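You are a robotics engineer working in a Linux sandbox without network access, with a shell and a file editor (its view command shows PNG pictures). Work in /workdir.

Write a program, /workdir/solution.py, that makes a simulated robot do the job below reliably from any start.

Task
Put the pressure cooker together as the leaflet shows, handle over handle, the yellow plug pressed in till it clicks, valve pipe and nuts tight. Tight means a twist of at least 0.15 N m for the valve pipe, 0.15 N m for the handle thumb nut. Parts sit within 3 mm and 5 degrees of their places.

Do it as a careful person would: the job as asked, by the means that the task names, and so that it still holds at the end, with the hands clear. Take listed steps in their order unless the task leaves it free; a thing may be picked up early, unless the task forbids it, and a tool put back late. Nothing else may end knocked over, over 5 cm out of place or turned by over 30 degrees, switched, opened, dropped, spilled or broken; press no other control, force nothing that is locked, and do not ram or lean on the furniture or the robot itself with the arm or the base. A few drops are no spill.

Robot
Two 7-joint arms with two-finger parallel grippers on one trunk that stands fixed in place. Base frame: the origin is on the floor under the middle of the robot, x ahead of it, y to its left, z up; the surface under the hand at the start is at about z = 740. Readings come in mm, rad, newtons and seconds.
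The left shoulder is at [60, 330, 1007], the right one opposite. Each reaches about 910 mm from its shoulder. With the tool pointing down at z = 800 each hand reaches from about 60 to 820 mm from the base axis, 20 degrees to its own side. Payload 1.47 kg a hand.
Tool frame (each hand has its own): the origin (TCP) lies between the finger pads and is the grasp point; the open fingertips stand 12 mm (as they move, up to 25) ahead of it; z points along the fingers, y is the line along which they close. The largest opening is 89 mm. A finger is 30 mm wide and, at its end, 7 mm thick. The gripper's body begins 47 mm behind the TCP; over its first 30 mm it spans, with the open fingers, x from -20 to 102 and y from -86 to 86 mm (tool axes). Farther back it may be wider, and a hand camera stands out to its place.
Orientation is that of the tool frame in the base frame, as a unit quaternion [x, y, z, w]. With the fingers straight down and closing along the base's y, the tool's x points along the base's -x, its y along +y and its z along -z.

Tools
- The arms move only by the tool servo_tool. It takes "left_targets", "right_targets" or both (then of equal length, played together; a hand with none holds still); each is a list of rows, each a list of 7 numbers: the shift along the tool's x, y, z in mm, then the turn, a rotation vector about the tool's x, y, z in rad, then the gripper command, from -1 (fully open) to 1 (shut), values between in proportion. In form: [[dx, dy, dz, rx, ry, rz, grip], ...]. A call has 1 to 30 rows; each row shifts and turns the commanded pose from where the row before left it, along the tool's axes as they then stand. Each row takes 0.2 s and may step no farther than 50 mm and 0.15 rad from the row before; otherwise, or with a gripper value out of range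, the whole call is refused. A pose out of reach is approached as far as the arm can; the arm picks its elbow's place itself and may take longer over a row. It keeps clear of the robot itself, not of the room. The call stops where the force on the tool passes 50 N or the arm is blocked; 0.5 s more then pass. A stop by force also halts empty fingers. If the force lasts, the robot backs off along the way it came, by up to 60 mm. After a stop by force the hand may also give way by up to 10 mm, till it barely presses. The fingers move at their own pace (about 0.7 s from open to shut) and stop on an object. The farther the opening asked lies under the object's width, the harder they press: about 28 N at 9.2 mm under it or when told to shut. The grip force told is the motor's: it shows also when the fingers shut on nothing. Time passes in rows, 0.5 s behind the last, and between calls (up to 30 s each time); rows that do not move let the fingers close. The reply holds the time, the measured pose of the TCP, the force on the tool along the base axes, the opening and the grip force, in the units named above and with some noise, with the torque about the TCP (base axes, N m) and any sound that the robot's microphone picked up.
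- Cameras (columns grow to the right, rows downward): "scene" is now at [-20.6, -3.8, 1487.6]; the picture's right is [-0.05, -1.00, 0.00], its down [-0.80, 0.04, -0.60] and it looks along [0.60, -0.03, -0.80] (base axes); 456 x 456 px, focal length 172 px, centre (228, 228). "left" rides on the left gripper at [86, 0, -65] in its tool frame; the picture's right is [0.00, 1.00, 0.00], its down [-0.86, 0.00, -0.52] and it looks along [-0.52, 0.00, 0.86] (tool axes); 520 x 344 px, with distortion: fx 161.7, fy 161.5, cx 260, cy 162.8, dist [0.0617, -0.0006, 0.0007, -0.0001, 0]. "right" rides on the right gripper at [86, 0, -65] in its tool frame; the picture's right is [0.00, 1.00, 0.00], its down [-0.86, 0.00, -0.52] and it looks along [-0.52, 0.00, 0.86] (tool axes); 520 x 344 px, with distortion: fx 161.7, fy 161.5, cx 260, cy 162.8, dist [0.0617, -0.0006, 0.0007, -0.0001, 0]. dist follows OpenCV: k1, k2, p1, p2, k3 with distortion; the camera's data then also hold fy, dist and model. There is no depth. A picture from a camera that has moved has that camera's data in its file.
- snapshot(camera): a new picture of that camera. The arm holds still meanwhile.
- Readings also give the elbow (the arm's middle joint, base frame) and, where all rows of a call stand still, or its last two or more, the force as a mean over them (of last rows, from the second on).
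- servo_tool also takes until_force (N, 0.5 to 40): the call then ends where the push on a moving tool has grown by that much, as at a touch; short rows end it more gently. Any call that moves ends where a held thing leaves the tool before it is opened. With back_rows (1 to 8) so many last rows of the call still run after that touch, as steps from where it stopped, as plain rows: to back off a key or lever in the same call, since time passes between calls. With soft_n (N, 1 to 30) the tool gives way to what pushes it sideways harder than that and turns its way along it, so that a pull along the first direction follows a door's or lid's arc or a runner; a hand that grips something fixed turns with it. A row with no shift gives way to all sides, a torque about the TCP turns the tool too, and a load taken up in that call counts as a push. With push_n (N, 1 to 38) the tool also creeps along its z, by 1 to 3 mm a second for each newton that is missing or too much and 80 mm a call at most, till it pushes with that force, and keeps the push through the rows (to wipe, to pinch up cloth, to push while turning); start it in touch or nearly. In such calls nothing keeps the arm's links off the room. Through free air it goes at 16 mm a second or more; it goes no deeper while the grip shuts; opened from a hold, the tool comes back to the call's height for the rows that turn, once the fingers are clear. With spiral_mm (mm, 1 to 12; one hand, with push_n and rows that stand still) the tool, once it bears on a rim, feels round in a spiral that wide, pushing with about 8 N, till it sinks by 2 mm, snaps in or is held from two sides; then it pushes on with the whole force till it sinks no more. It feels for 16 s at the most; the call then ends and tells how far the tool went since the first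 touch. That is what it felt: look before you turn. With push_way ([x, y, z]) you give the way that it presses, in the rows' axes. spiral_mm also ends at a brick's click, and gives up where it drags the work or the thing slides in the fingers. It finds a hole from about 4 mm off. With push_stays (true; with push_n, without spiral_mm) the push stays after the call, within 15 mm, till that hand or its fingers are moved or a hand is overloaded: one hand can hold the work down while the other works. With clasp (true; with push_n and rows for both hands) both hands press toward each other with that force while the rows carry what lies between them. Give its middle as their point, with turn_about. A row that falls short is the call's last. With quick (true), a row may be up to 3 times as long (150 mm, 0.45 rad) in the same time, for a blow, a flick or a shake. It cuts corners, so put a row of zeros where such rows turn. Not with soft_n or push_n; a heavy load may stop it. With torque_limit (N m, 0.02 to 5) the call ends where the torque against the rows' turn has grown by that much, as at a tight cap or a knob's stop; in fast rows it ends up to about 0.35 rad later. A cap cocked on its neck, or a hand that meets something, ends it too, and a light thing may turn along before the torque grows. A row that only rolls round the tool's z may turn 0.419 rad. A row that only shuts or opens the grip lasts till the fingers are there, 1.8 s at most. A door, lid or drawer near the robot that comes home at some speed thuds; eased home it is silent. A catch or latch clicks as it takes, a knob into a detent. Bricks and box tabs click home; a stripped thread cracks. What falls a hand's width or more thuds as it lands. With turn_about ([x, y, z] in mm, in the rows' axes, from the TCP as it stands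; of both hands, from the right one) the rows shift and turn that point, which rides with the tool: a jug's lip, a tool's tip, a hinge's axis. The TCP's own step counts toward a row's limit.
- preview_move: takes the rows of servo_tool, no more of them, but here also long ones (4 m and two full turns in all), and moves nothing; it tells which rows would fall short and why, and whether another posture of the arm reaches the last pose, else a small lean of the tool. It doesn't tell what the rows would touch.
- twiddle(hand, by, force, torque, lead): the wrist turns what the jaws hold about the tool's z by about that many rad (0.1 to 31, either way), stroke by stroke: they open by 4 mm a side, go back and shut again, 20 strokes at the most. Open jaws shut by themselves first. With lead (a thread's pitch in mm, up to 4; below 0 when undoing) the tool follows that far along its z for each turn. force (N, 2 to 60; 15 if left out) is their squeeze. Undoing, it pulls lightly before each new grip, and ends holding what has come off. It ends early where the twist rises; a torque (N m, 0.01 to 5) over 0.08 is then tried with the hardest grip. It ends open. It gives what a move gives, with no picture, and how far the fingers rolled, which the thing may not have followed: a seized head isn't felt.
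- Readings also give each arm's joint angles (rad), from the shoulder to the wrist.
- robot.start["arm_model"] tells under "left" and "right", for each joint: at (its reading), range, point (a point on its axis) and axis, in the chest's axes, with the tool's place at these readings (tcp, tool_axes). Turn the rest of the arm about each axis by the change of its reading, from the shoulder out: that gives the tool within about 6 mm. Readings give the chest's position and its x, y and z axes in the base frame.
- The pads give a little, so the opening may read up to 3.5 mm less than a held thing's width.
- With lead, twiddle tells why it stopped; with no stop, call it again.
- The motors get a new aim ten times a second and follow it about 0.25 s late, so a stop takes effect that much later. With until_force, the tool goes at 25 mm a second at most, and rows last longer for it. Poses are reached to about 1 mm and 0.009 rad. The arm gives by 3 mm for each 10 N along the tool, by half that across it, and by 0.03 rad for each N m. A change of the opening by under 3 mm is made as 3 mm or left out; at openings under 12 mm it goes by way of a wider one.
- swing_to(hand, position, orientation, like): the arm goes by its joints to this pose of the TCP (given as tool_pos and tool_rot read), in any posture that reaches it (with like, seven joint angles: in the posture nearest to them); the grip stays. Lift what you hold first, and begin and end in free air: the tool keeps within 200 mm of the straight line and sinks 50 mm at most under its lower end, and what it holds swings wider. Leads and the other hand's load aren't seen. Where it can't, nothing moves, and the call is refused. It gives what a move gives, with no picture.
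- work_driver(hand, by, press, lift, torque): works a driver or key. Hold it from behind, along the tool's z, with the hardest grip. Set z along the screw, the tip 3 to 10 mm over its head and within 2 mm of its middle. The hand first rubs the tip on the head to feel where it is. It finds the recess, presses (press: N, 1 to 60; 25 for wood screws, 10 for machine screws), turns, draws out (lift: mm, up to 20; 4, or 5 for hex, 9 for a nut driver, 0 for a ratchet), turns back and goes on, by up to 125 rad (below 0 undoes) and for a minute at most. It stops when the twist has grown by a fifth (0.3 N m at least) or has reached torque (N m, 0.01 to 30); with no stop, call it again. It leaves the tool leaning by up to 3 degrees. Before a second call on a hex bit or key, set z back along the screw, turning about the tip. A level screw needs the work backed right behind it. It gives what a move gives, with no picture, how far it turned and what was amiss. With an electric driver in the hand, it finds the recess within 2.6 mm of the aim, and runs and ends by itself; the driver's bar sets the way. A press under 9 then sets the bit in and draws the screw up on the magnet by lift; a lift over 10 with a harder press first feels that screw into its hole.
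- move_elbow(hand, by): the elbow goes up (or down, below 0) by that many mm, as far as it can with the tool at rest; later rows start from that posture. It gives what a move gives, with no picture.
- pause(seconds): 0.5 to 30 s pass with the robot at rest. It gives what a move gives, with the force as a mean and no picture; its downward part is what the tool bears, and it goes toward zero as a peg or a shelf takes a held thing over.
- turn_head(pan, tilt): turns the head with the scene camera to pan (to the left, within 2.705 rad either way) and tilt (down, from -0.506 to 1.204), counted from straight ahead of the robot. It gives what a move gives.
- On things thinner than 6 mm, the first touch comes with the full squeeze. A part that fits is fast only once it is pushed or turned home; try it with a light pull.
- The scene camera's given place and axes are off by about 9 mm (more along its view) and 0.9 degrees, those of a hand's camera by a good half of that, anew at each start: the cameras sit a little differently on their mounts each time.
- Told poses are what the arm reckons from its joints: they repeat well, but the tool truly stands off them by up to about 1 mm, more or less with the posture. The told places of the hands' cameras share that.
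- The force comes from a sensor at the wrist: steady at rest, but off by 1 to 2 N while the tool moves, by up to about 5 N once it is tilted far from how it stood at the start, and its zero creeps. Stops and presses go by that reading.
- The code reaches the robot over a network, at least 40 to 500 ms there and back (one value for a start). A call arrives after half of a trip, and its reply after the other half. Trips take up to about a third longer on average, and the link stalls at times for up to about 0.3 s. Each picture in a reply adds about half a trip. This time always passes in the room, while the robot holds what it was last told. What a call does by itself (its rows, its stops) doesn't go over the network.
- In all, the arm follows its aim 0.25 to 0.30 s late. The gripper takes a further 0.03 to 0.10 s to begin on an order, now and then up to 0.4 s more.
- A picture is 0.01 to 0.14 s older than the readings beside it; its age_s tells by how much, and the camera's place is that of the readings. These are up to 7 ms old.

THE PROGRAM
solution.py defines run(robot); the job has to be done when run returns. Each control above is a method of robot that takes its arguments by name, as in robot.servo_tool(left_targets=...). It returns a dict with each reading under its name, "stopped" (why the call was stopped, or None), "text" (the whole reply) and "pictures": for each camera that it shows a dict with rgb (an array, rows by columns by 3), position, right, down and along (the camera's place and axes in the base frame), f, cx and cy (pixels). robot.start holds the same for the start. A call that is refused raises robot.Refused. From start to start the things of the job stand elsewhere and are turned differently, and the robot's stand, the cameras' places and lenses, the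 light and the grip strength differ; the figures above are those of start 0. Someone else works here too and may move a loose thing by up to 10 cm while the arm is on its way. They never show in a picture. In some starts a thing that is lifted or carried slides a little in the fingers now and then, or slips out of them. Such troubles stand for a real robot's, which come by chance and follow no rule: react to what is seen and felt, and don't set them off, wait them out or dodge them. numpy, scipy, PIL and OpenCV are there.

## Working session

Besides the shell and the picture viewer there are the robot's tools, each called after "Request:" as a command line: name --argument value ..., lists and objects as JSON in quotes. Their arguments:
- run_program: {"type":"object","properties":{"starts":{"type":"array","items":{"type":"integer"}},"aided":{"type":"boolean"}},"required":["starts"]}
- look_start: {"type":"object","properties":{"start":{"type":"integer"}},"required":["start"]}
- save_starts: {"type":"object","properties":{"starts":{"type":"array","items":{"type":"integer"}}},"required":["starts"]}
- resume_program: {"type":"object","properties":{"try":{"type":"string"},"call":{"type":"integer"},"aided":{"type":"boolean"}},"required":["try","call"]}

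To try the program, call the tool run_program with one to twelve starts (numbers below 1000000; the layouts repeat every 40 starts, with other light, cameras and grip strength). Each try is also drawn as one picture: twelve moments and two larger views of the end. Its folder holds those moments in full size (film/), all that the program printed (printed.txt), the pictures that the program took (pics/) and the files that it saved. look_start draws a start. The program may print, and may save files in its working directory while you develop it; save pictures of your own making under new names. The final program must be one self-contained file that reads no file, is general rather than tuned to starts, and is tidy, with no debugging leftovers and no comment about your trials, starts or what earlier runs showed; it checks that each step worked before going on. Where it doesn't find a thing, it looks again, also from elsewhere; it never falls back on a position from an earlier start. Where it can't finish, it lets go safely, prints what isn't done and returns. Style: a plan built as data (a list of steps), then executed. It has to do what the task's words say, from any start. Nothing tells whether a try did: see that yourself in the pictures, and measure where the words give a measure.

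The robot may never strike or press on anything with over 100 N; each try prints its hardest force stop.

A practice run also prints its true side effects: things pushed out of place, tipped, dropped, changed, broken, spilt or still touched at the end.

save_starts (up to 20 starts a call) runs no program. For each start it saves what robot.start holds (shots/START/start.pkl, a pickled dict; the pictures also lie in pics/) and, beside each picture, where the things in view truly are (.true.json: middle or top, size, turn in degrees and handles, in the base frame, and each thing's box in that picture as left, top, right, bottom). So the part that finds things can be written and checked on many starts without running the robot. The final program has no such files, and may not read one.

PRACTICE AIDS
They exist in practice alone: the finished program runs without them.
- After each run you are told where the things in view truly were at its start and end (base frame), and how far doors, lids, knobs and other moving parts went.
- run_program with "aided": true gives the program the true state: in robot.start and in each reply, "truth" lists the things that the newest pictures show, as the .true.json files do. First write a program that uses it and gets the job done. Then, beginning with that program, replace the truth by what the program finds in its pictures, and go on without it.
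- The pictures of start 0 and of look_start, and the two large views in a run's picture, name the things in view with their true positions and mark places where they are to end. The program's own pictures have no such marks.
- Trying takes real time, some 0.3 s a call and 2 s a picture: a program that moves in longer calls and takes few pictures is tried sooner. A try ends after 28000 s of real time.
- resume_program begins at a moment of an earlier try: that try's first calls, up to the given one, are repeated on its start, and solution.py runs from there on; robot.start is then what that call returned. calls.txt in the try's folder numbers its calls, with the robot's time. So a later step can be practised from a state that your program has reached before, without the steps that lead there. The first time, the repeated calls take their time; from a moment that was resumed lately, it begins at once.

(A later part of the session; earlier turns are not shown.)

```bash
cd /workdir && cat src/m_arm.py src/n_bench.py
```

```text
# ---------------------------------------------------------------- arms

DOWN = np.diag([-1.0, 1.0, -1.0])
STIFFNESS = 1.5
SHOULDERS = {"left": vec(60, 330, 1007), "right": vec(60, -330, 1007)}


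class Trouble(Exception):
    """A step did not go as it should."""


def pointing_down(yaw, lean=0.0):
    """Tool axes with the camera looking toward yaw, and the fingers down but swung by lean to the camera's side."""
    return turn(Z * yaw) @ DOWN @ turn(Y * lean)


def camera_at(eye, yaw, lean=0.0):
    """The tool pose that puts the camera at eye."""
    axes = pointing_down(yaw, lean)
    return Pose(eye - axes @ CAMERAS["right"].p, axes)


class Arm:
    """One arm: its readings, the pose last commanded, and moves in base coordinates."""

    def __init__(self, robot, readings, side):
        self.robot, self.readings, self.side = robot, readings, side
        self.shoulder, self.sense = SHOULDERS[side], 1 if side == "right" else -1
        self.aim, self.grip = self.tool, -1.0
        self.mount, self.clicks = np.zeros(6), 0

    def read(self, name):
        return np.array(self.readings[f"{self.side}_{name}"], float)

    @property
    def tool(self):
        return Pose(self.read("tool_pos"), Rotation.from_quat(self.read("tool_rot")).as_matrix())

    @property
    def opening(self):
        return float(self.read("gripper_width"))

    def call(self, name, **options):
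        reply = getattr(self.robot, name)(**options)
        self.readings.update(reply)
        self.clicks += "snap" in str(reply.get("heard"))
        return reply

    def bearing(self, p):
        return heading(p - self.shoulder)

    def roll(self, pose):
        """The last joint's angle at this pose, from the middle of its range, with the elbow up."""
        return wrap(self.bearing(pose.p) - heading(pose.R[:, 1]) - np.pi / 2)

    def slack(self, pose):
        """How far the arm is from being stretched out at this pose."""
        axis = pose.R[:, 2]
        wrist = pose.p - 247 * axis - self.shoulder
        return 648 - norm(wrist - 76 * unit(wrist - axis * (wrist @ axis)))

    def is_at(self, pose):
        off = pose.inverse() @ self.tool
        return norm(off.p) < 5 and norm(rotvec(off.R)) < 0.06

    def way_to(self, goal, step, angle=0.14):
        """Poses along the straight way to goal, rolling the way that the last joint allows."""
        start = self.aim
        normal = np.cross(start.R[:, 2], goal.R[:, 2])
        swing = unit(normal) * np.arctan2(norm(normal), start.R[:, 2] @ goal.R[:, 2])
        twist = heading((start.R.T @ turn(-swing) @ goal.R)[:, 0])
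        joint = self.sense * self.read("joint angles")[6] if start.R[2, 2] < -0.85 else self.roll(start)
        wanted = self.roll(goal) - joint - wrap(self.bearing(goal.p) - self.bearing(start.p))
        twist = wanted + wrap(twist - wanted)
        count = int(np.ceil(max(norm(goal.p - start.p) / step, np.hypot(norm(swing), twist) / angle, 1)))
        return [Pose(start.p + s * (goal.p - start.p), turn(s * swing) @ start.R @ turn(Z * s * twist))
                for s in np.arange(1, count + 1) / count]

    def follow(self, poses, **options):
        """Go through the poses, one row each. Returns the last reply."""
        for first in range(0, len(poses), 30):
            rows = []
            for pose in poses[first:first + 30]:
                change, self.aim = self.aim.inverse() @ pose, pose
                rows.append([float(v) for v in (*change.p, *rotvec(change.R), self.grip)])
            reply = self.call("servo_tool", **{f"{self.side}_targets": rows}, **options)
            if reply["stopped"] or options or not self.is_at(self.aim):
                self.aim = self.tool
            else:
                off = self.aim.inverse() @ self.tool
                self.aim = self.aim.nudged(0.25 * np.r_[off.p, rotvec(off.R)])
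            if reply["stopped"]:
                break
        return reply

    def way_through(self, *goals, step=45.0):
        start, poses = self.aim, []
        for goal in goals:
            poses += self.way_to(goal, step)
            self.aim = goal
        self.aim = start
        return poses

    def move(self, *goals, step=45.0):
        """Go through free air by way of the goals."""
        reply = self.follow(self.way_through(*goals, step=step))
        if reply["stopped"] or not self.is_at(goals[-1]):
            raise Trouble(f"the {self.side} arm did not get through: {reply['stopped'] or 'it fell short'}")

    def swing(self, goal):
        """Go to goal by the joints, into the plain posture with the elbow up."""
        like = [self.sense * self.bearing(goal.p), 0, 0, 1.9, 0, 1.3, self.sense * self.roll(goal)]
        self.call("swing_to", hand=self.side, position=goal.p.tolist(),
                  orientation=Rotation.from_matrix(goal.R).as_quat().tolist(), like=[float(angle) for angle in like])
        self.aim = self.tool

    def set_opening(self, opening):
        self.grip = float(np.clip(1 - 2 * opening / FULL_OPENING, -1, 1))
        return self.follow([self.aim])

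    def settle(self, goal, within=0.4):
        """Go to goal, and correct a few times for what the arm stays off it sideways."""
        self.move(goal)
        for _ in range(4):
            off = (goal.p - self.tool.p) * (1, 1, 0)
            if norm(off) < within:
                break
            self.follow([self.aim.shifted(0.8 * off)])

    def touch(self, way, force, step=1.5):
        """Go along way till the push has grown by force. Tells whether it has."""
        reply = self.follow(self.way_to(self.aim.shifted(way), step), until_force=force)
        return bool(reply["stopped"])

    def spin(self, angle, step, **options):
        """Roll about the tool's z, by step in each row."""
        angles = np.linspace(0, angle, int(np.ceil(abs(angle) / step)) + 1)[1:]
        return self.follow([self.aim @ upright(np.zeros(3), angle) for angle in angles], **options)

    def ease(self):
        """Take off the push that a pressing call has left."""
        for _ in range(4):
            push = self.read("force")[2]
            if push < 1.5:
                break
            self.follow([self.aim.shifted(Z * push / STIFFNESS)])
        self.aim = self.tool

    def twist(self):
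        """The torque on the tool about the vertical, as a mean of a few readings."""
        torques = []
        for _ in range(3):
            self.call("pause", seconds=0.5)
            torques.append(self.read("wrist_torque")[2])
        return float(np.mean(torques))

    def look(self):
        picture = self.robot.snapshot(camera=self.side)["pictures"][self.side]
        return View(picture, self.mount, self.side, self.opening)


# ---------------------------------------------------------------- the bench: what is where, and how to get there

PARKING = {"left": vec(400, 450, 1020), "right": vec(400, -450, 1020)}
STATIONS = (("left", vec(620, 330, 1120)), ("right", vec(620, -320, 1120)), ("right", vec(640, 0, 1150)))
STATION_SHIFTS = (vec(0, 0, 0), vec(-90, 70, -20), vec(70, -70, -20))
GAUGE_VIEWS = ((110, (-40, 0, 0)), (250, (-40, 0, 0)), (180, (-120, 70, 10)), (180, (-120, -70, 10)), (180, (-100, 0, 90)))
MOST_ROLL = 2.35


def best(options, merit, lack):
    """The option of the highest merit, which must not be below zero."""
    merits = [merit(option) for option in options]
    if not merits or max(merits) < 0:
        raise Trouble(lack)
    return options[int(np.argmax(merits))]


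def apart(p, q):
    return float(norm((p - q)[:2]))


def from_path(p, a, b):
    """The level distance of p from the straight way between a and b."""
    way = (b - a)[:2]
    return apart(p, a + (b - a) * np.clip((p - a)[:2] @ way / (way @ way + 1e-9), 0, 1))


def is_lying(thing):
    return abs(thing.pose.R[2, 2]) < 0.5


class Bench:
    """The two arms, and the things on the table as last seen."""

    def __init__(self, robot):
        readings = dict(robot.start)
        self.arms = {side: Arm(robot, readings, side) for side in SHOULDERS}
        self.things = []
        self.fitted = []
        self.load = None
        self.view = None

    def all_of(self, *kinds):
        return [thing for thing in self.things if thing.kind in kinds]

    def one(self, kind):
        return next(iter(self.all_of(kind)), None)

    def put(self, kind, pose):
        """Note the pose of a thing of which there is only one."""
        if self.one(kind) is None:
            self.things.append(Thing(kind, pose))
        self.one(kind).pose = pose

    def covers(self, but=None):
        return [(thing.solids, thing.pose) for thing in self.all_of(POT, LID) if thing is not but]

    def floor_at(self, p):
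        for rests in self.all_of(RESTS):
            if apart(rests.pose @ WASHER_STAND, p) < 14:
                return TABLE + TRAY_FLOOR + STAND
        on_tray = any((np.abs(tray.pose.inverse() @ p)[:2] < (163, 113)).all() for tray in self.all_of(*TRAYS))
        return TABLE + TRAY_FLOOR * on_tray

    # Room for the hand

    def fitness(self, arm, pose, opening, but=None):
        """Up to 10: how well the arm reaches pose and the hand has room there. Below zero it does not."""
        merit = min(10, arm.slack(pose) / 3, 20 * (MOST_ROLL - abs(arm.roll(pose))))
        hand = hand_solids(opening) + CAMERA_AND_WRIST
        for thing in self.things:
            if merit > 0 and thing is not but and apart(thing.middle, pose.p) < 330:
                merit = min(merit, separation(hand, pose, thing.solids, thing.pose, 12.0) - 1.5)
        return merit

    def nearest_arm(self, p):
        return self.arms["left" if p[1] > 170 else "right"]

    def bulk(self, arm, pose):
        """How far the hand at pose, with what it holds, reaches below the TCP and sideways."""
        pts = np.array([vec(0, 0, -28 if pose.R[2, 2] < -0.85 else -50), vec(105, 0, 0)])
        if self.load and self.load.arm is arm:
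            pts = np.r_[pts, (pose @ self.load.held) @ wireframe(self.load.thing.solids) - pose.p]
        return -pts[:, 2].min(), norm(pts[:, :2], axis=1).max()

    def travel(self, arm, goal):
        """Bring the hand to goal over all that lies between."""
        for other in self.arms.values():
            if other is not arm and apart(other.aim.p, goal.p) < 480:
                self.park(other)
        start, level = arm.aim, TABLE + 60
        if apart(start.p, goal.p) < 25 and norm(rotvec(start.R.T @ goal.R)) < 0.15:
            return arm.move(goal)
        hang, radius = np.maximum(self.bulk(arm, start), self.bulk(arm, goal))
        pot = self.one(POT)
        if pot is None or any(from_path(pot.pose @ (X * x), start.p, goal.p) < reach + radius
                              for x, reach in ((0, 110), (150, 30), (220, 30))):
            level = 10 + max([TABLE + 130] + [(pose @ wireframe(solids))[:, 2].max() for solids, pose in self.covers()])
        up, over = (pose.shifted(Z * max(level + hang - pose.p[2], 0)) for pose in (start, goal))
        if not arm.follow(arm.way_through(up, over))["stopped"] and not arm.is_at(over):
            arm.move(arm.aim.shifted(Z * 60))
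            arm.swing(over.shifted(Z * 60))
        if arm.readings["stopped"]:
            raise Trouble(f"the {arm.side} arm did not get through: {arm.readings['stopped']}")
        if over.p[2] > goal.p[2] or not arm.is_at(goal):
            arm.move(goal)

    def park(self, arm):
        if norm(arm.aim.p - PARKING[arm.side]) > 10:
            arm.move(arm.aim.shifted(Z * max(990 - arm.aim.p[2], 0)), Pose(PARKING[arm.side], pointing_down(np.pi)))

    # Looking

    def look_over(self, arm, p, height, yaw=np.pi):
        """A view down on p, as near to this height and yaw as the hand finds room."""
        def pose_of(option):
            more, turned, lean = option
            return camera_at(p + Z * (height + more) - toward(yaw + turned) * (20 - height * np.tan(lean)),
                             yaw + turned, lean)

        options = sorted(product((0, 30, 60, 120), degrees(-180, 150, 30), (0, rad(25))),
                         key=lambda option: option[0] + 20 * abs(option[1]) + 150 * option[2])
        for pose in map(pose_of, options):
            if self.fitness(arm, pose, arm.opening) > 5:
                self.travel(arm, pose)
                self.view = arm.look()
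                return self.view
        raise Trouble("there is no room to look from")

    def note_small_parts(self, view, within):
        """Put what the view shows of the small parts in place of what was known there."""
        found = small_parts(view, self.floor_at, self.covers(), within)
        for thing in self.all_of(*SMALL):
            in_sight = apart(thing.middle, view.camera.p) < within - 10 and view.shows(
                circle(thing.middle, 24)[0], self.covers()).all()
            if in_sight or any(apart(thing.middle, other.middle) < 16 for other in found):
                self.things.remove(thing)
        self.things += found
        return found

    def survey(self, shift=STATION_SHIFTS[0]):
        """Look over the whole table, and note all that is not yet part of the cooker."""
        views = []
        for side, eye in STATIONS:
            self.travel(self.arms[side], camera_at(eye + shift, np.pi, rad(20)))
            views.append(self.arms[side].look())
        left, right, middle = views

        def note(kind, findings, least):
            pose, merit = max(findings, key=lambda finding: finding[1])
            if merit > least:
                self.put(kind, pose)

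        if LID in self.fitted:
            note(LID, [spot_round(middle, LID, TABLE + LID_SEAT)], 0.2)
            self.one(POT).pose.p = self.one(LID).pose.p - Z * LID_SEAT
        else:
            note(POT, [spot_round(middle, POT, TABLE)], 0.2)
            note(LID, [spot_round(left, LID, TABLE + TRAY_FLOOR, self.covers(self.one(LID)))], 0.2)
        if GASKET not in self.fitted:
            note(GASKET, [spot_gasket(view, TABLE + TRAY_FLOOR + STAND) for view in (right, middle)], 0.4)
        for tray, view, kind in zip(TRAYS, (right, left), (GASKET, LID)):
            if self.one(tray):
                self.put(tray, spot_tray(view, tray, self.one(tray).pose.p, 12, self.covers()))
            elif self.one(kind):
                self.put(tray, spot_tray(view, tray, self.one(kind).pose.p - X * 45, 100, self.covers()))
        if self.one(TRAYS[0]):
            self.put(RESTS, self.one(TRAYS[0]).pose)
        if HANDLE not in self.fitted:
            note(HANDLE, [spot_handle(view, self.floor_at, self.covers()) for view in (left, middle)], 0.1)
        for view in (left, middle, right):
            self.note_small_parts(view, 330)

    def track(self, view, thing, span, all_round=False):
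        """Correct the thing's pose from a close view, its turn by a little or all round. Tells whether it shows there."""
        covers = self.covers(thing) * (LID not in self.fitted)
        if thing.kind is GASKET:
            pose, misfit = fit_ring(view, thing.pose)
            shows = misfit < 0.6
        elif all_round:
            pose = search(view, on_axis(thing.solids), [thing.pose], span, 1.25, covers, 250)[0]
            pose, score = spot_turn(view, thing, pose, covers, 0.06)
            pose, share = fit([view], thing.solids, pose, LEVEL_TURNED, covers=covers)
            shows = share > 0.35 and score > 0.08
        else:
            pivot = X * 158 * (thing.kind is HANDLE)
            turned = [thing.pose @ upright(pivot, yaw) @ Pose(-pivot) for yaw in degrees(-span, span, 2)]
            pose = search(view, thing.solids, turned, span, 1.25, covers, 250)[0]
            pose, share = fit([view], thing.solids, pose, LEVEL_TURNED, covers=covers, pivot=pivot)
            shows = share > 0.35
        if shows:
            thing.pose = pose
            if thing.kind is LID and LID in self.fitted:
                self.one(POT).pose.p = pose.p - Z * LID_SEAT
        return shows

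    def look_across(self, arm, thing, p, height):
        """A view down on p with the thing's length across the picture, where it is widest."""
        yaws = thing.pose.yaw + vec(1, -1) * np.pi / 2
        return self.look_over(arm, p, height, min(yaws, key=lambda yaw: abs(arm.roll(Pose(p, pointing_down(yaw))))))

    def inspect(self, arm, thing):
        """Look closely at the thing. Returns it as it is seen now, or None."""
        if thing.kind in SMALL:
            p = thing.middle
            thing.inspected = True
            view = self.look_over(arm, p, 135)
            thing = min(self.note_small_parts(view, 150), key=lambda other: apart(other.middle, p), default=None)
            if thing is None or apart(thing.middle, p) > 20:
                return None
            thing.pose = fit([view], thing.solids, thing.pose, LEVEL_TURNED if is_lying(thing) else LEVEL, (1.6, 1.2),
                             pivot=Z * thing.kind.height / 2)[0]
            thing.inspected = True
            return thing
        if thing.kind is GASKET:
            view = self.look_over(arm, thing.middle, 190)
        elif thing.kind is HANDLE:
            view = self.look_across(arm, thing, thing.middle, 190)
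            thing.pose = spot_handle(view, self.floor_at, self.covers())[0] or thing.pose
        else:
            view = self.look_across(arm, thing, thing.pose @ vec(55, 0, LIP if thing.kind is POT else 15), 200)
        return thing if self.track(view, thing, 14, thing.kind in (POT, LID)) else None

    def find(self, kind, arm=None):
        """A thing of this kind, freshly seen from near. Where it is not found, the table is looked over anew."""
        for shift in (*STATION_SHIFTS, None):
            for _ in range(5 if kind in SMALL else 1):
                alike = [thing for thing in self.all_of(*SMALL) if thing.kind.tint is kind.tint and not thing.inspected]
                thing = self.one(kind) or next(iter(alike), None)
                thing = thing and self.inspect(arm or self.nearest_arm(thing.middle), thing)
                if thing and thing.kind is kind:
                    return thing
            if shift is not None:
                self.survey(shift)
        raise Trouble(f"the {kind.name} was not found")

    def gauge(self, arm, ring):
        """Find how the hand's camera truly sits, from five views of the gasket at ring. Returns its place."""
        views = []
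        for yaw, offset in GAUGE_VIEWS:
            poses = [Pose(ring + Z * height + offset, pointing_down(rad(yaw))) for height in range(85, 200, 20)]
            self.travel(arm, next((pose for pose in poses if self.fitness(arm, pose, arm.opening) > 8), poses[-1]))
            views.append(arm.look())
        mount, ring, misfit = solve_mount(views, ring)
        if misfit > 0.4:
            raise Trouble("the views of the gasket do not agree")
        arm.mount = mount
        return ring
```

```bash
cd /workdir && cat src/o_hands.py src/z_plan.py src/dbg.py
```

```text
# ---------------------------------------------------------------- taking things up and setting them down

HOVER = 32.0
PECKS = 24
SPOTS = np.array([(x, y, 0) for x, y in product(np.arange(-4, 4.1, 0.2), repeat=2)])

Grip = namedtuple("Grip", "pose opening width")
Load = namedtuple("Load", "arm thing grip held")


def tips_at(p, axes, width):
    """The tool pose with these axes that has the middle of the fingertips at p, when they hold this width."""
    return Pose(p - axes[:, 2] * tip_length(width), axes)


def ready_grips(thing):
    """Grips on a small part from which it can be set on its seat: they leave its lower end free."""
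    kind, axis = thing.kind, thing.pose.R[:, 2]
    if is_lying(thing):
        lean = rad(8)
        tips = thing.pose @ (Z * (kind.hold + FINGER)) + Z * (FINGER * np.sin(lean) - kind.body.outer)
        poses = [tips_at(tips, pointing_down(heading(-axis), -lean), kind.width)]
    else:
        poses = [tips_at(thing.pose @ (Z * kind.hold), pointing_down(yaw), kind.width) for yaw in degrees(0, 345, 15)]
    return [Grip(pose, kind.width + room, kind.width) for pose in poses for room in (16, 9)]


def spare_grips(thing):
    """Grips on a small part that are only good for laying it elsewhere."""
    kind, lying, grips = thing.kind, is_lying(thing), []
    centre = thing.pose @ (Z * (kind.body.low + kind.body.high) / 2)
    floor = (thing.pose @ wireframe(kind.solids))[:, 2].min()
    heights = [floor] + [floor + TRAY_RIM - TRAY_FLOOR + 0.8] * bool(centre[2] - floor > 9.5)
    for turned, lean, side, z in product(degrees(0, 330, 90 if lying else 30), degrees(-24, 24, 12), (-8, 0, 8), heights):
        axes = pointing_down(heading(thing.pose.R[:, 2 if lying else 0]) + turned, lean)
        endwise = lying and abs(np.sin(turned)) > 0.5
        width, p = (kind.height, thing.middle) if endwise else (kind.width, centre)
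        if side * lean >= 0 and not (endwise and kind is PIPE):
            tips = vec(p[0], p[1], z + FINGER * abs(np.sin(lean))) + side * unit(axes[:, 0] * (1, 1, 0))
            grips.append(Grip(tips_at(tips, axes, width), width + 10, width))
    return grips


class Hands(Bench):
    """The bench, with ways to take things up and to set them down."""

    def grip_merit(self, arm, thing, grip):
        merit = self.fitness(arm, grip.pose, grip.opening, thing)
        return merit if merit < 0 else (min(merit, 6) + 0.2 * min(grip.opening - grip.width, 16)
                                        + 1 + np.cos(grip.pose.yaw) + 20 * (1 - grip.pose.R[2, 2]))

    def still_there(self, view, thing, within):
        if thing.kind in SMALL:
            return coverage(view, thing.kind, thing.pose) > 0.5
        seen = Thing(thing.kind, thing.pose, thing.mounted)
        pivot = X * 158 * (thing.kind is HANDLE)
        return self.track(view, seen, 6) and apart(seen.pose @ pivot, thing.pose @ pivot) < within

    def take(self, arm, thing, grip):
        """Close the hand on the thing. Returns the thing's pose in the tool frame."""
        arm.set_opening(grip.opening)
        self.travel(arm, grip.pose.shifted(Z * HOVER))
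        if not self.still_there(arm.look(), thing, max(4.5, 0.3 * (grip.opening - grip.width))):
            raise Trouble(f"the {thing.kind.name} is no longer where it was seen")
        arm.touch(-Z * (HOVER - 3), 5, 5)
        if arm.tool.p[2] > grip.pose.p[2] + 6:
            raise Trouble(f"the fingers met something on their way to the {thing.kind.name}")
        arm.settle(grip.pose.shifted(Z * 3), 0.4 if thing.kind in SMALL else 1.0)
        if is_lying(thing):
            arm.touch(-Z * 6, 3)
        else:
            arm.touch(-Z * 3, 4)
        arm.set_opening(0)
        if abs(arm.opening - grip.width) > 2.5:
            raise Trouble(f"the fingers missed the {thing.kind.name}")
        held = arm.tool.inverse() @ thing.pose
        return held.shifted((grip.pose.inverse() @ thing.pose).p[1] * Y - held.p[1] * Y)

    def pick(self, arm, thing, grip):
        """Take the thing and lift it clear."""
        self.load = Load(arm, thing, grip, self.take(arm, thing, grip))
        self.things.remove(thing)
        arm.move(arm.aim.shifted(Z * 25), step=10)
        self.check_load()

    def is_held(self):
        return self.load.arm.opening > self.load.grip.width - 2.5

    def check_load(self):
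        if not self.is_held():
            raise Trouble(f"the {self.load.thing.kind.name} slipped out of the fingers")

    def carry(self, pose, to):
        """Bring what is held to pose, over the thing to, and see that both are as they should be."""
        arm, thing, grip, held = self.load
        self.travel(arm, pose @ held.inverse())
        self.check_load()
        view = arm.look()
        self.regard(view)
        view.covers.append((thing.solids, pose))
        if thing.kind is not LID and not self.still_there(view, to, 5):
            raise Trouble(f"the {to.kind.name} is no longer where it was seen")

    def regard(self, view):
        pass

    def let_go(self, arm, opening):
        self.load = None
        arm.set_opening(opening)
        arm.move(arm.aim.shifted(Z * 30), step=15)

    def lay_down(self, pose):
        """Set what is held down at pose."""
        arm, thing, grip, held = self.load
        self.travel(arm, (pose @ held.inverse()).shifted(Z * 15))
        arm.touch(-Z * 20, 3)
        self.things.append(Thing(thing.kind, pose))
        self.let_go(arm, grip.opening)

    def drag(self, thing, grips, goal):
        """Slide the thing to goal, by the best of the grips, which are given in its own frame."""
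        start = thing.pose
        angle = wrap(goal.yaw - start.yaw)
        angles = [angle] + [angle - np.sign(angle) * 2 * np.pi] * (abs(angle) > 2.4)

        def way(angle, count):
            return [upright(start.p + share * (goal.p - start.p), start.yaw + share * angle)
                    for share in np.linspace(0, 1, count)]

        def merit(option):
            arm, grip, angle = option
            poses = [pose @ grip.pose for pose in way(angle, 9)]
            rolls = np.unwrap([arm.roll(pose) for pose in poses])
            room = min(20 * (MOST_ROLL - np.abs(rolls).max()), *(arm.slack(pose.shifted(Z * HOVER)) / 3 for pose in poses))
            return room if room < 0 else min(room, 12) + 6 * (grip.width > 20) + (arm is self.arms["right"])

        arm, grip, angle = best(list(product(self.arms.values(), grips, angles)), merit, f"the {thing.kind.name} is out of reach")
        self.take(arm, thing, grip._replace(pose=start @ grip.pose))
        held = thing.pose.inverse() @ arm.aim
        arm.follow([pose @ held for pose in way(angle, int(max(apart(goal.p, start.p) / 10, abs(angle) / 0.06)) + 3)])
        end = arm.tool @ held.inverse()
        thing.pose = upright((*end.p[:2], start.p[2]), end.yaw)
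        self.let_go(arm, grip.opening)

    def best_grip(self, arm, thing, grips):
        """The grip that has most room, or None."""
        merits = [self.grip_merit(arm, thing, grip) for grip in grips]
        return grips[int(np.argmax(merits))] if max(merits, default=-1) > 0 else None

    def make_room(self, arm, thing):
        """Shift the part or, where the fingers do not get at it, one of its neighbours."""
        for other in sorted(self.all_of(*SMALL), key=lambda other: apart(other.middle, thing.middle))[:3]:
            other = other if other is thing else self.inspect(arm, other)
            grip = other and self.best_grip(arm, other, spare_grips(other))
            if grip:
                return self.shift(arm, other, grip)
        raise Trouble(f"the fingers do not get at the {thing.kind.name}")

    def shift(self, arm, thing, grip):
        """Lay a small part where, and turned so that, a ready grip has room."""
        tray, centre = self.one(TRAYS[0]).pose, vec(*thing.middle[:2], self.floor_at(thing.middle))
        moves = [upright(tray @ vec(x, y, TRAY_FLOOR), yaw) @ Pose(-centre)
                 for x, y, yaw in product(range(-120, 71, 38), (-66, -22, 22, 66), degrees(0, 330, 30))]

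        def merit(move):
            laid = Thing(thing.kind, move @ thing.pose)
            ready = min(ready_grips(laid), key=lambda ready: abs(arm.roll(ready.pose)))
            if (max(abs(arm.roll(ready.pose)) + 0.5, abs(arm.roll(move @ grip.pose))) > MOST_ROLL
                    or any(apart(other.middle, laid.middle) < 45 for other in self.all_of(*SMALL) if other is not thing)):
                return -1
            room = min(self.fitness(arm, move @ grip.pose, grip.opening, thing),
                       self.fitness(arm, ready.pose, ready.opening, thing))
            return room and room * (2 - abs(arm.roll(ready.pose)) / 3 - apart(laid.middle, centre) / 1000)

        move = best(moves, merit, f"there is no room to lay the {thing.kind.name} down")
        self.pick(arm, thing, grip)
        self.lay_down(move @ thing.pose)

    def fetch(self, kind):
        """Take up a small part of this kind."""
        for _ in range(4):
            thing = self.find(kind)
            arm = self.nearest_arm(thing.middle)
            grip = self.best_grip(arm, thing, ready_grips(thing))
            if grip:
                return self.pick(arm, thing, grip)
            self.make_room(arm, thing)
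        raise Trouble(f"the {kind.name} could not be taken up")

    def insert(self, pose, seat):
        """Lower what is held to pose, trying the likeliest spots round about till it has entered the seat."""
        arm, goal = self.load.arm, pose @ self.load.held.inverse()
        odds = np.exp(-norm(SPOTS, axis=1))
        height = seat.mouth + 6
        for _ in range(PECKS):
            arm.settle(goal.shifted(SPOTS[odds.argmax()] + Z * height), 0.3)
            arm.touch(-Z * (height + 3), seat.push)
            self.check_load()
            off = arm.tool.p - goal.p
            if off[2] < seat.mouth - seat.entry:
                return off[2]
            odds *= 1 - 0.95 * np.exp(-(norm(SPOTS[:, :2] - off[:2], axis=1) / seat.play) ** 4)
            height = max(off[2], seat.mouth) + 2.5
            arm.move(arm.aim.shifted(Z * (height - off[2])))
        raise Trouble(f"the {seat.kind.name} did not go on its seat")

    def recover(self):
        """Put back what is held, and bring both hands into free air."""
        for arm in self.arms.values():
            arm.aim = arm.tool
        if self.load and self.is_held() and not self.load.arm.touch(Z * 20, 12, 4):
            self.lay_down(self.load.thing.pose)
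        self.load = None
        for arm in self.arms.values():
            if arm.grip > 0.9:
                arm.set_opening(min(arm.opening + 12, FULL_OPENING))
            if arm.aim.p[2] < 960:
                arm.follow(arm.way_to(arm.aim.shifted(Z * 50 - arm.aim.R[:, 2] * 30 * (arm.aim.R[2, 2] < -0.5)), 20))

# ---------------------------------------------------------------- the plan

PLAN = [
    ("find the things", Job.get_bearings),
    ("stand the pot within reach", Job.stand_pot),
    ("lay the gasket on the pot", Job.lay_gasket),
    ("gauge the left camera", Job.gauge_left),
    ("set the lid on", Job.set_lid),
    ("turn the lid's bracket over the pot's handle", Job.line_up),
    ("set the plug in its socket", Job.put_on, PLUG_SEAT),
    ("press the plug home", Job.press_home, PLUG_SEAT),
    ("put the washer on", Job.put_on, WASHER_SEAT),
    ("screw the valve pipe tight", Job.screw_on, PIPE_SEAT, 8, BY_BRACKET),
    ("turn the lid back over the pot's handle", Job.line_up),
    ("put the weight on", Job.put_on, WEIGHT_SEAT),
    ("put the lid handle on", Job.set_handle),
    ("screw the inner thumb nut tight", Job.screw_on, NUT_SEATS[0], 3, BY_HANDLES),
    ("screw the outer thumb nut tight", Job.screw_on, NUT_SEATS[1], 2, BY_HANDLES),
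    ("square handle over handle", Job.square_handles),
    ("take the hands away", Job.clear_hands),
]
TRIES = 4


def attempt(job, name, action, *details):
    """Carry out one step, trying again after a mishap. Tells whether it is done."""
    for _ in range(TRIES):
        try:
            action(job, *details)
            return True
        except (Trouble, job.refusal) as trouble:
            print(f"{name}: {trouble}")
        for remedy in (job.recover, job.recover):
            try:
                remedy()
                break
            except (Trouble, job.refusal) as trouble:
                print(f"while backing off: {trouble}")
    return False


def run(robot):
    job = Job(robot)
    job.refusal = robot.Refused
    for index, step in enumerate(PLAN):
        if not attempt(job, *step):
            attempt(job, *PLAN[-1])
            print("Not done:", "; ".join(name for name, *_ in PLAN[index:-1]))
            return
    print("The pressure cooker is put together.")


# ======================================================= development only
import pickle, re, time, functools, traceback
np.set_printoptions(precision=1,suppress=True,linewidth=200)
SHORT={'small pressure cooker pot':'pot','lid gasket':'gasket','small pressure cooker lid':'lid','valve washer':'washer','valve weight':'weight','lid handle':'handle','safety plug':'plug','valve pipe':'pipe','handle thumb nut':'nut'}
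LOG=open('log.txt','w'); STATE={'n':0,'job':None,'depth':0,'truth':[]}
def log(*a):
    j=STATE['job']; t=j.arms['left'].readings.get('t',0) if j else 0
    print(f"{t:6.1f}"+' '*(1+STATE['depth']),*a,file=LOG,flush=True)
def pp(P): return f"{P.p.round(1).tolist()} y{np.degrees(P.yaw):.1f} t{np.degrees(P.tilt):.0f}"
def show(v):
    if isinstance(v,Pose): return pp(v)
    if isinstance(v,Arm): return v.side
    if isinstance(v,Thing): return v.kind.name+' '+pp(v.pose)
    if isinstance(v,Kind): return v.name
    if isinstance(v,View): return f"#{getattr(v,'n','?')}"
    if type(v).__name__=='Seat': return 'seat '+v.kind.name
    if isinstance(v,(tuple,list)): return '('+', '.join(map(show,v))+')'
    if isinstance(v,(float,np.floating)): return f"{v:.2f}"
    if isinstance(v,dict): return 'reply'
    return str(v)
def trace(cls,*names):
    for name in names:
        if not hasattr(cls,name): continue
        def make(f,name):
            @functools.wraps(f)
            def g(self,*a,**k):
                log('>',name,*map(show,a)); STATE['depth']+=1
                try: r=f(self,*a,**k)
                except Exception as e:
                    STATE['depth']-=1; log('!',name,repr(e)); raise
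                STATE['depth']-=1
                if r is not None: log('<',name,show(r))
                return r
            return g
        setattr(cls,name,make(getattr(cls,name),name))
def _look(self):
    r=self.robot.snapshot(camera=self.side); p=dict(r['pictures'][self.side]); STATE['n']+=1; n=STATE['n']
    p.update(opening=self.opening,tool=(self.tool.p,self.tool.R),mount=self.mount,side=self.side)
    j=STATE['job']; p['things']=[(t.kind.name,t.pose.p,t.pose.R,[tuple(s) for s in t.mounted]) for t in j.things]; p['fitted']=[k.name for k in j.fitted]
    p['load']=j.load and (j.load.thing.kind.name,j.load.held.p,j.load.held.R); p['joints']=self.read('joint angles')
    p['where']=[f.name for f in traceback.extract_stack() if f.name not in('g','_look','run','_run')][-4:]
    pickle.dump((p,r.get('truth')),open(f'v{n:03d}.pkl','wb')); STATE['truth']=r.get('truth') or []
    v=View(p,self.mount,self.side,self.opening); v.n=n
    near=[f"{SHORT[t['name']]}{[int(c) for c in t['centre']]}y{t['yaw']:.0f}t{t['tilt']:.0f}" for t in STATE['truth'] if t['name'] in SHORT and norm(vec(*t['centre'])-self.tool.p)<120]
    log(f'look #{n}',self.side,pp(self.tool),'w',self.opening,'|',' '.join(near).replace(', ',','))
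    return v
Arm.look=_look
_call=Arm.call
def _logged(self,name,**o):
    r=_call(self,name,**o); opts={k:v for k,v in o.items() if 'targets' not in k}
    if name!='pause' and (opts or any(f.name=='tighten' for f in traceback.extract_stack()[-8:]) and self.grip>.9 or r['stopped'] or r.get('heard') or STATE.get('grip')!=(self.side,self.grip)):
        log('.',self.side,opts,self.tool.p,'F',self.read('force'),'Tz',self.read('wrist_torque')[2],'w',self.opening,(r['stopped'] or '')[:70],('HEARD '+str(r['heard'])) if r.get('heard') else '')
    STATE['grip']=(self.side,self.grip)
    return r
Arm.call=_logged
_fit=fit
def fit(*a,**k):
    r=_fit(*a,**k)
    if traceback.extract_stack(limit=2)[0].name!='spot_handle': log('fit',pp(r[0]),f'share {r[1]:.2f}')
    return r
_fit_ring=fit_ring
def fit_ring(*a,**k):
    r=_fit_ring(*a,**k); log('fit_ring',pp(r[0]),f'misfit {r[1]:.2f}'); return r
_small=small_parts
def small_parts(*a,**k):
    r=_small(*a,**k); log('small',' '.join(f"{t.kind.name}{t.middle.round(1).tolist()}t{np.degrees(t.pose.tilt):.0f}" for t in r)); return r
_coverage=coverage
def coverage(*a,**k):
    r=_coverage(*a,**k)
    if a[1] is not POT: log(f'coverage {r:.2f}')
    return r
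trace(Job,'survey','find','gauge','take','shift','insert','sight','recover','feel_top','tighten','hold_handles','drag','lay_down','bears')
trace(Arm,'swing')
_spot_turn=spot_turn
def spot_turn(*a,**k):
    r=_spot_turn(*a,**k); log(f'spot_turn {np.degrees(r[0].yaw):.0f} score {r[1]:.2f}'); return r
_init=Job.__init__
def _job(self,robot): _init(self,robot); STATE['job']=self
Job.__init__=_job
ALL_SEATS=[PLUG_SEAT,WASHER_SEAT,PIPE_SEAT,WEIGHT_SEAT,HANDLE_SEAT,*NUT_SEATS]
def _step(name,f):
    def g(job,*a):
        log('=====',name); STATE['depth']=0
        pickle.dump(dict(things=[(t.kind.name,t.pose.p,t.pose.R,[tuple(s) for s in t.mounted]) for t in job.things],fitted=[k.name for k in job.fitted],mounts={s:a.mount for s,a in job.arms.items()},begun=[ALL_SEATS.index(s) for s in job.begun],t=job.arms['left'].readings.get('t',0)),open(f"state_{[s[0] for s in PLAN].index(name)+STATE.get('first',0)}.pkl",'wb'))
        try: return f(job,*a)
        except Exception as e:
            log('!!!!!',name,repr(e)); raise
    return g
PLAN[:]=[(s[0],_step(s[0],s[1]),*s[2:]) for s in PLAN]
def resume(folder,index):
    """continue from the saved state before plan step index"""
    st=pickle.load(open(f'/workdir/runs/{folder}/state_{index}.pkl','rb')); del PLAN[:index]; STATE['first']=index
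    kinds={k.name:k for k in (*TRAYS,RESTS,POT,GASKET,LID,HANDLE,*SMALL)}
    def _job(self,robot):
        if 'left_tool_pos' not in robot.start: robot.start.update(robot.pause(seconds=.5))
        _init(self,robot); STATE['job']=self
        self.things=[Thing(kinds[n],Pose(p,R),tuple((Tube if len(s)==5 else Box)(*s) for s in m)) for n,p,R,m in st['things']]
        self.fitted=[kinds[n] for n in st['fitted']]; self.begun=[ALL_SEATS[i] for i in st['begun']]
        for s,a in self.arms.items(): a.mount=st['mounts'][s]; a.grip=float(np.clip(1-2*a.opening/88.8,-1,1))
    Job.__init__=_job
```

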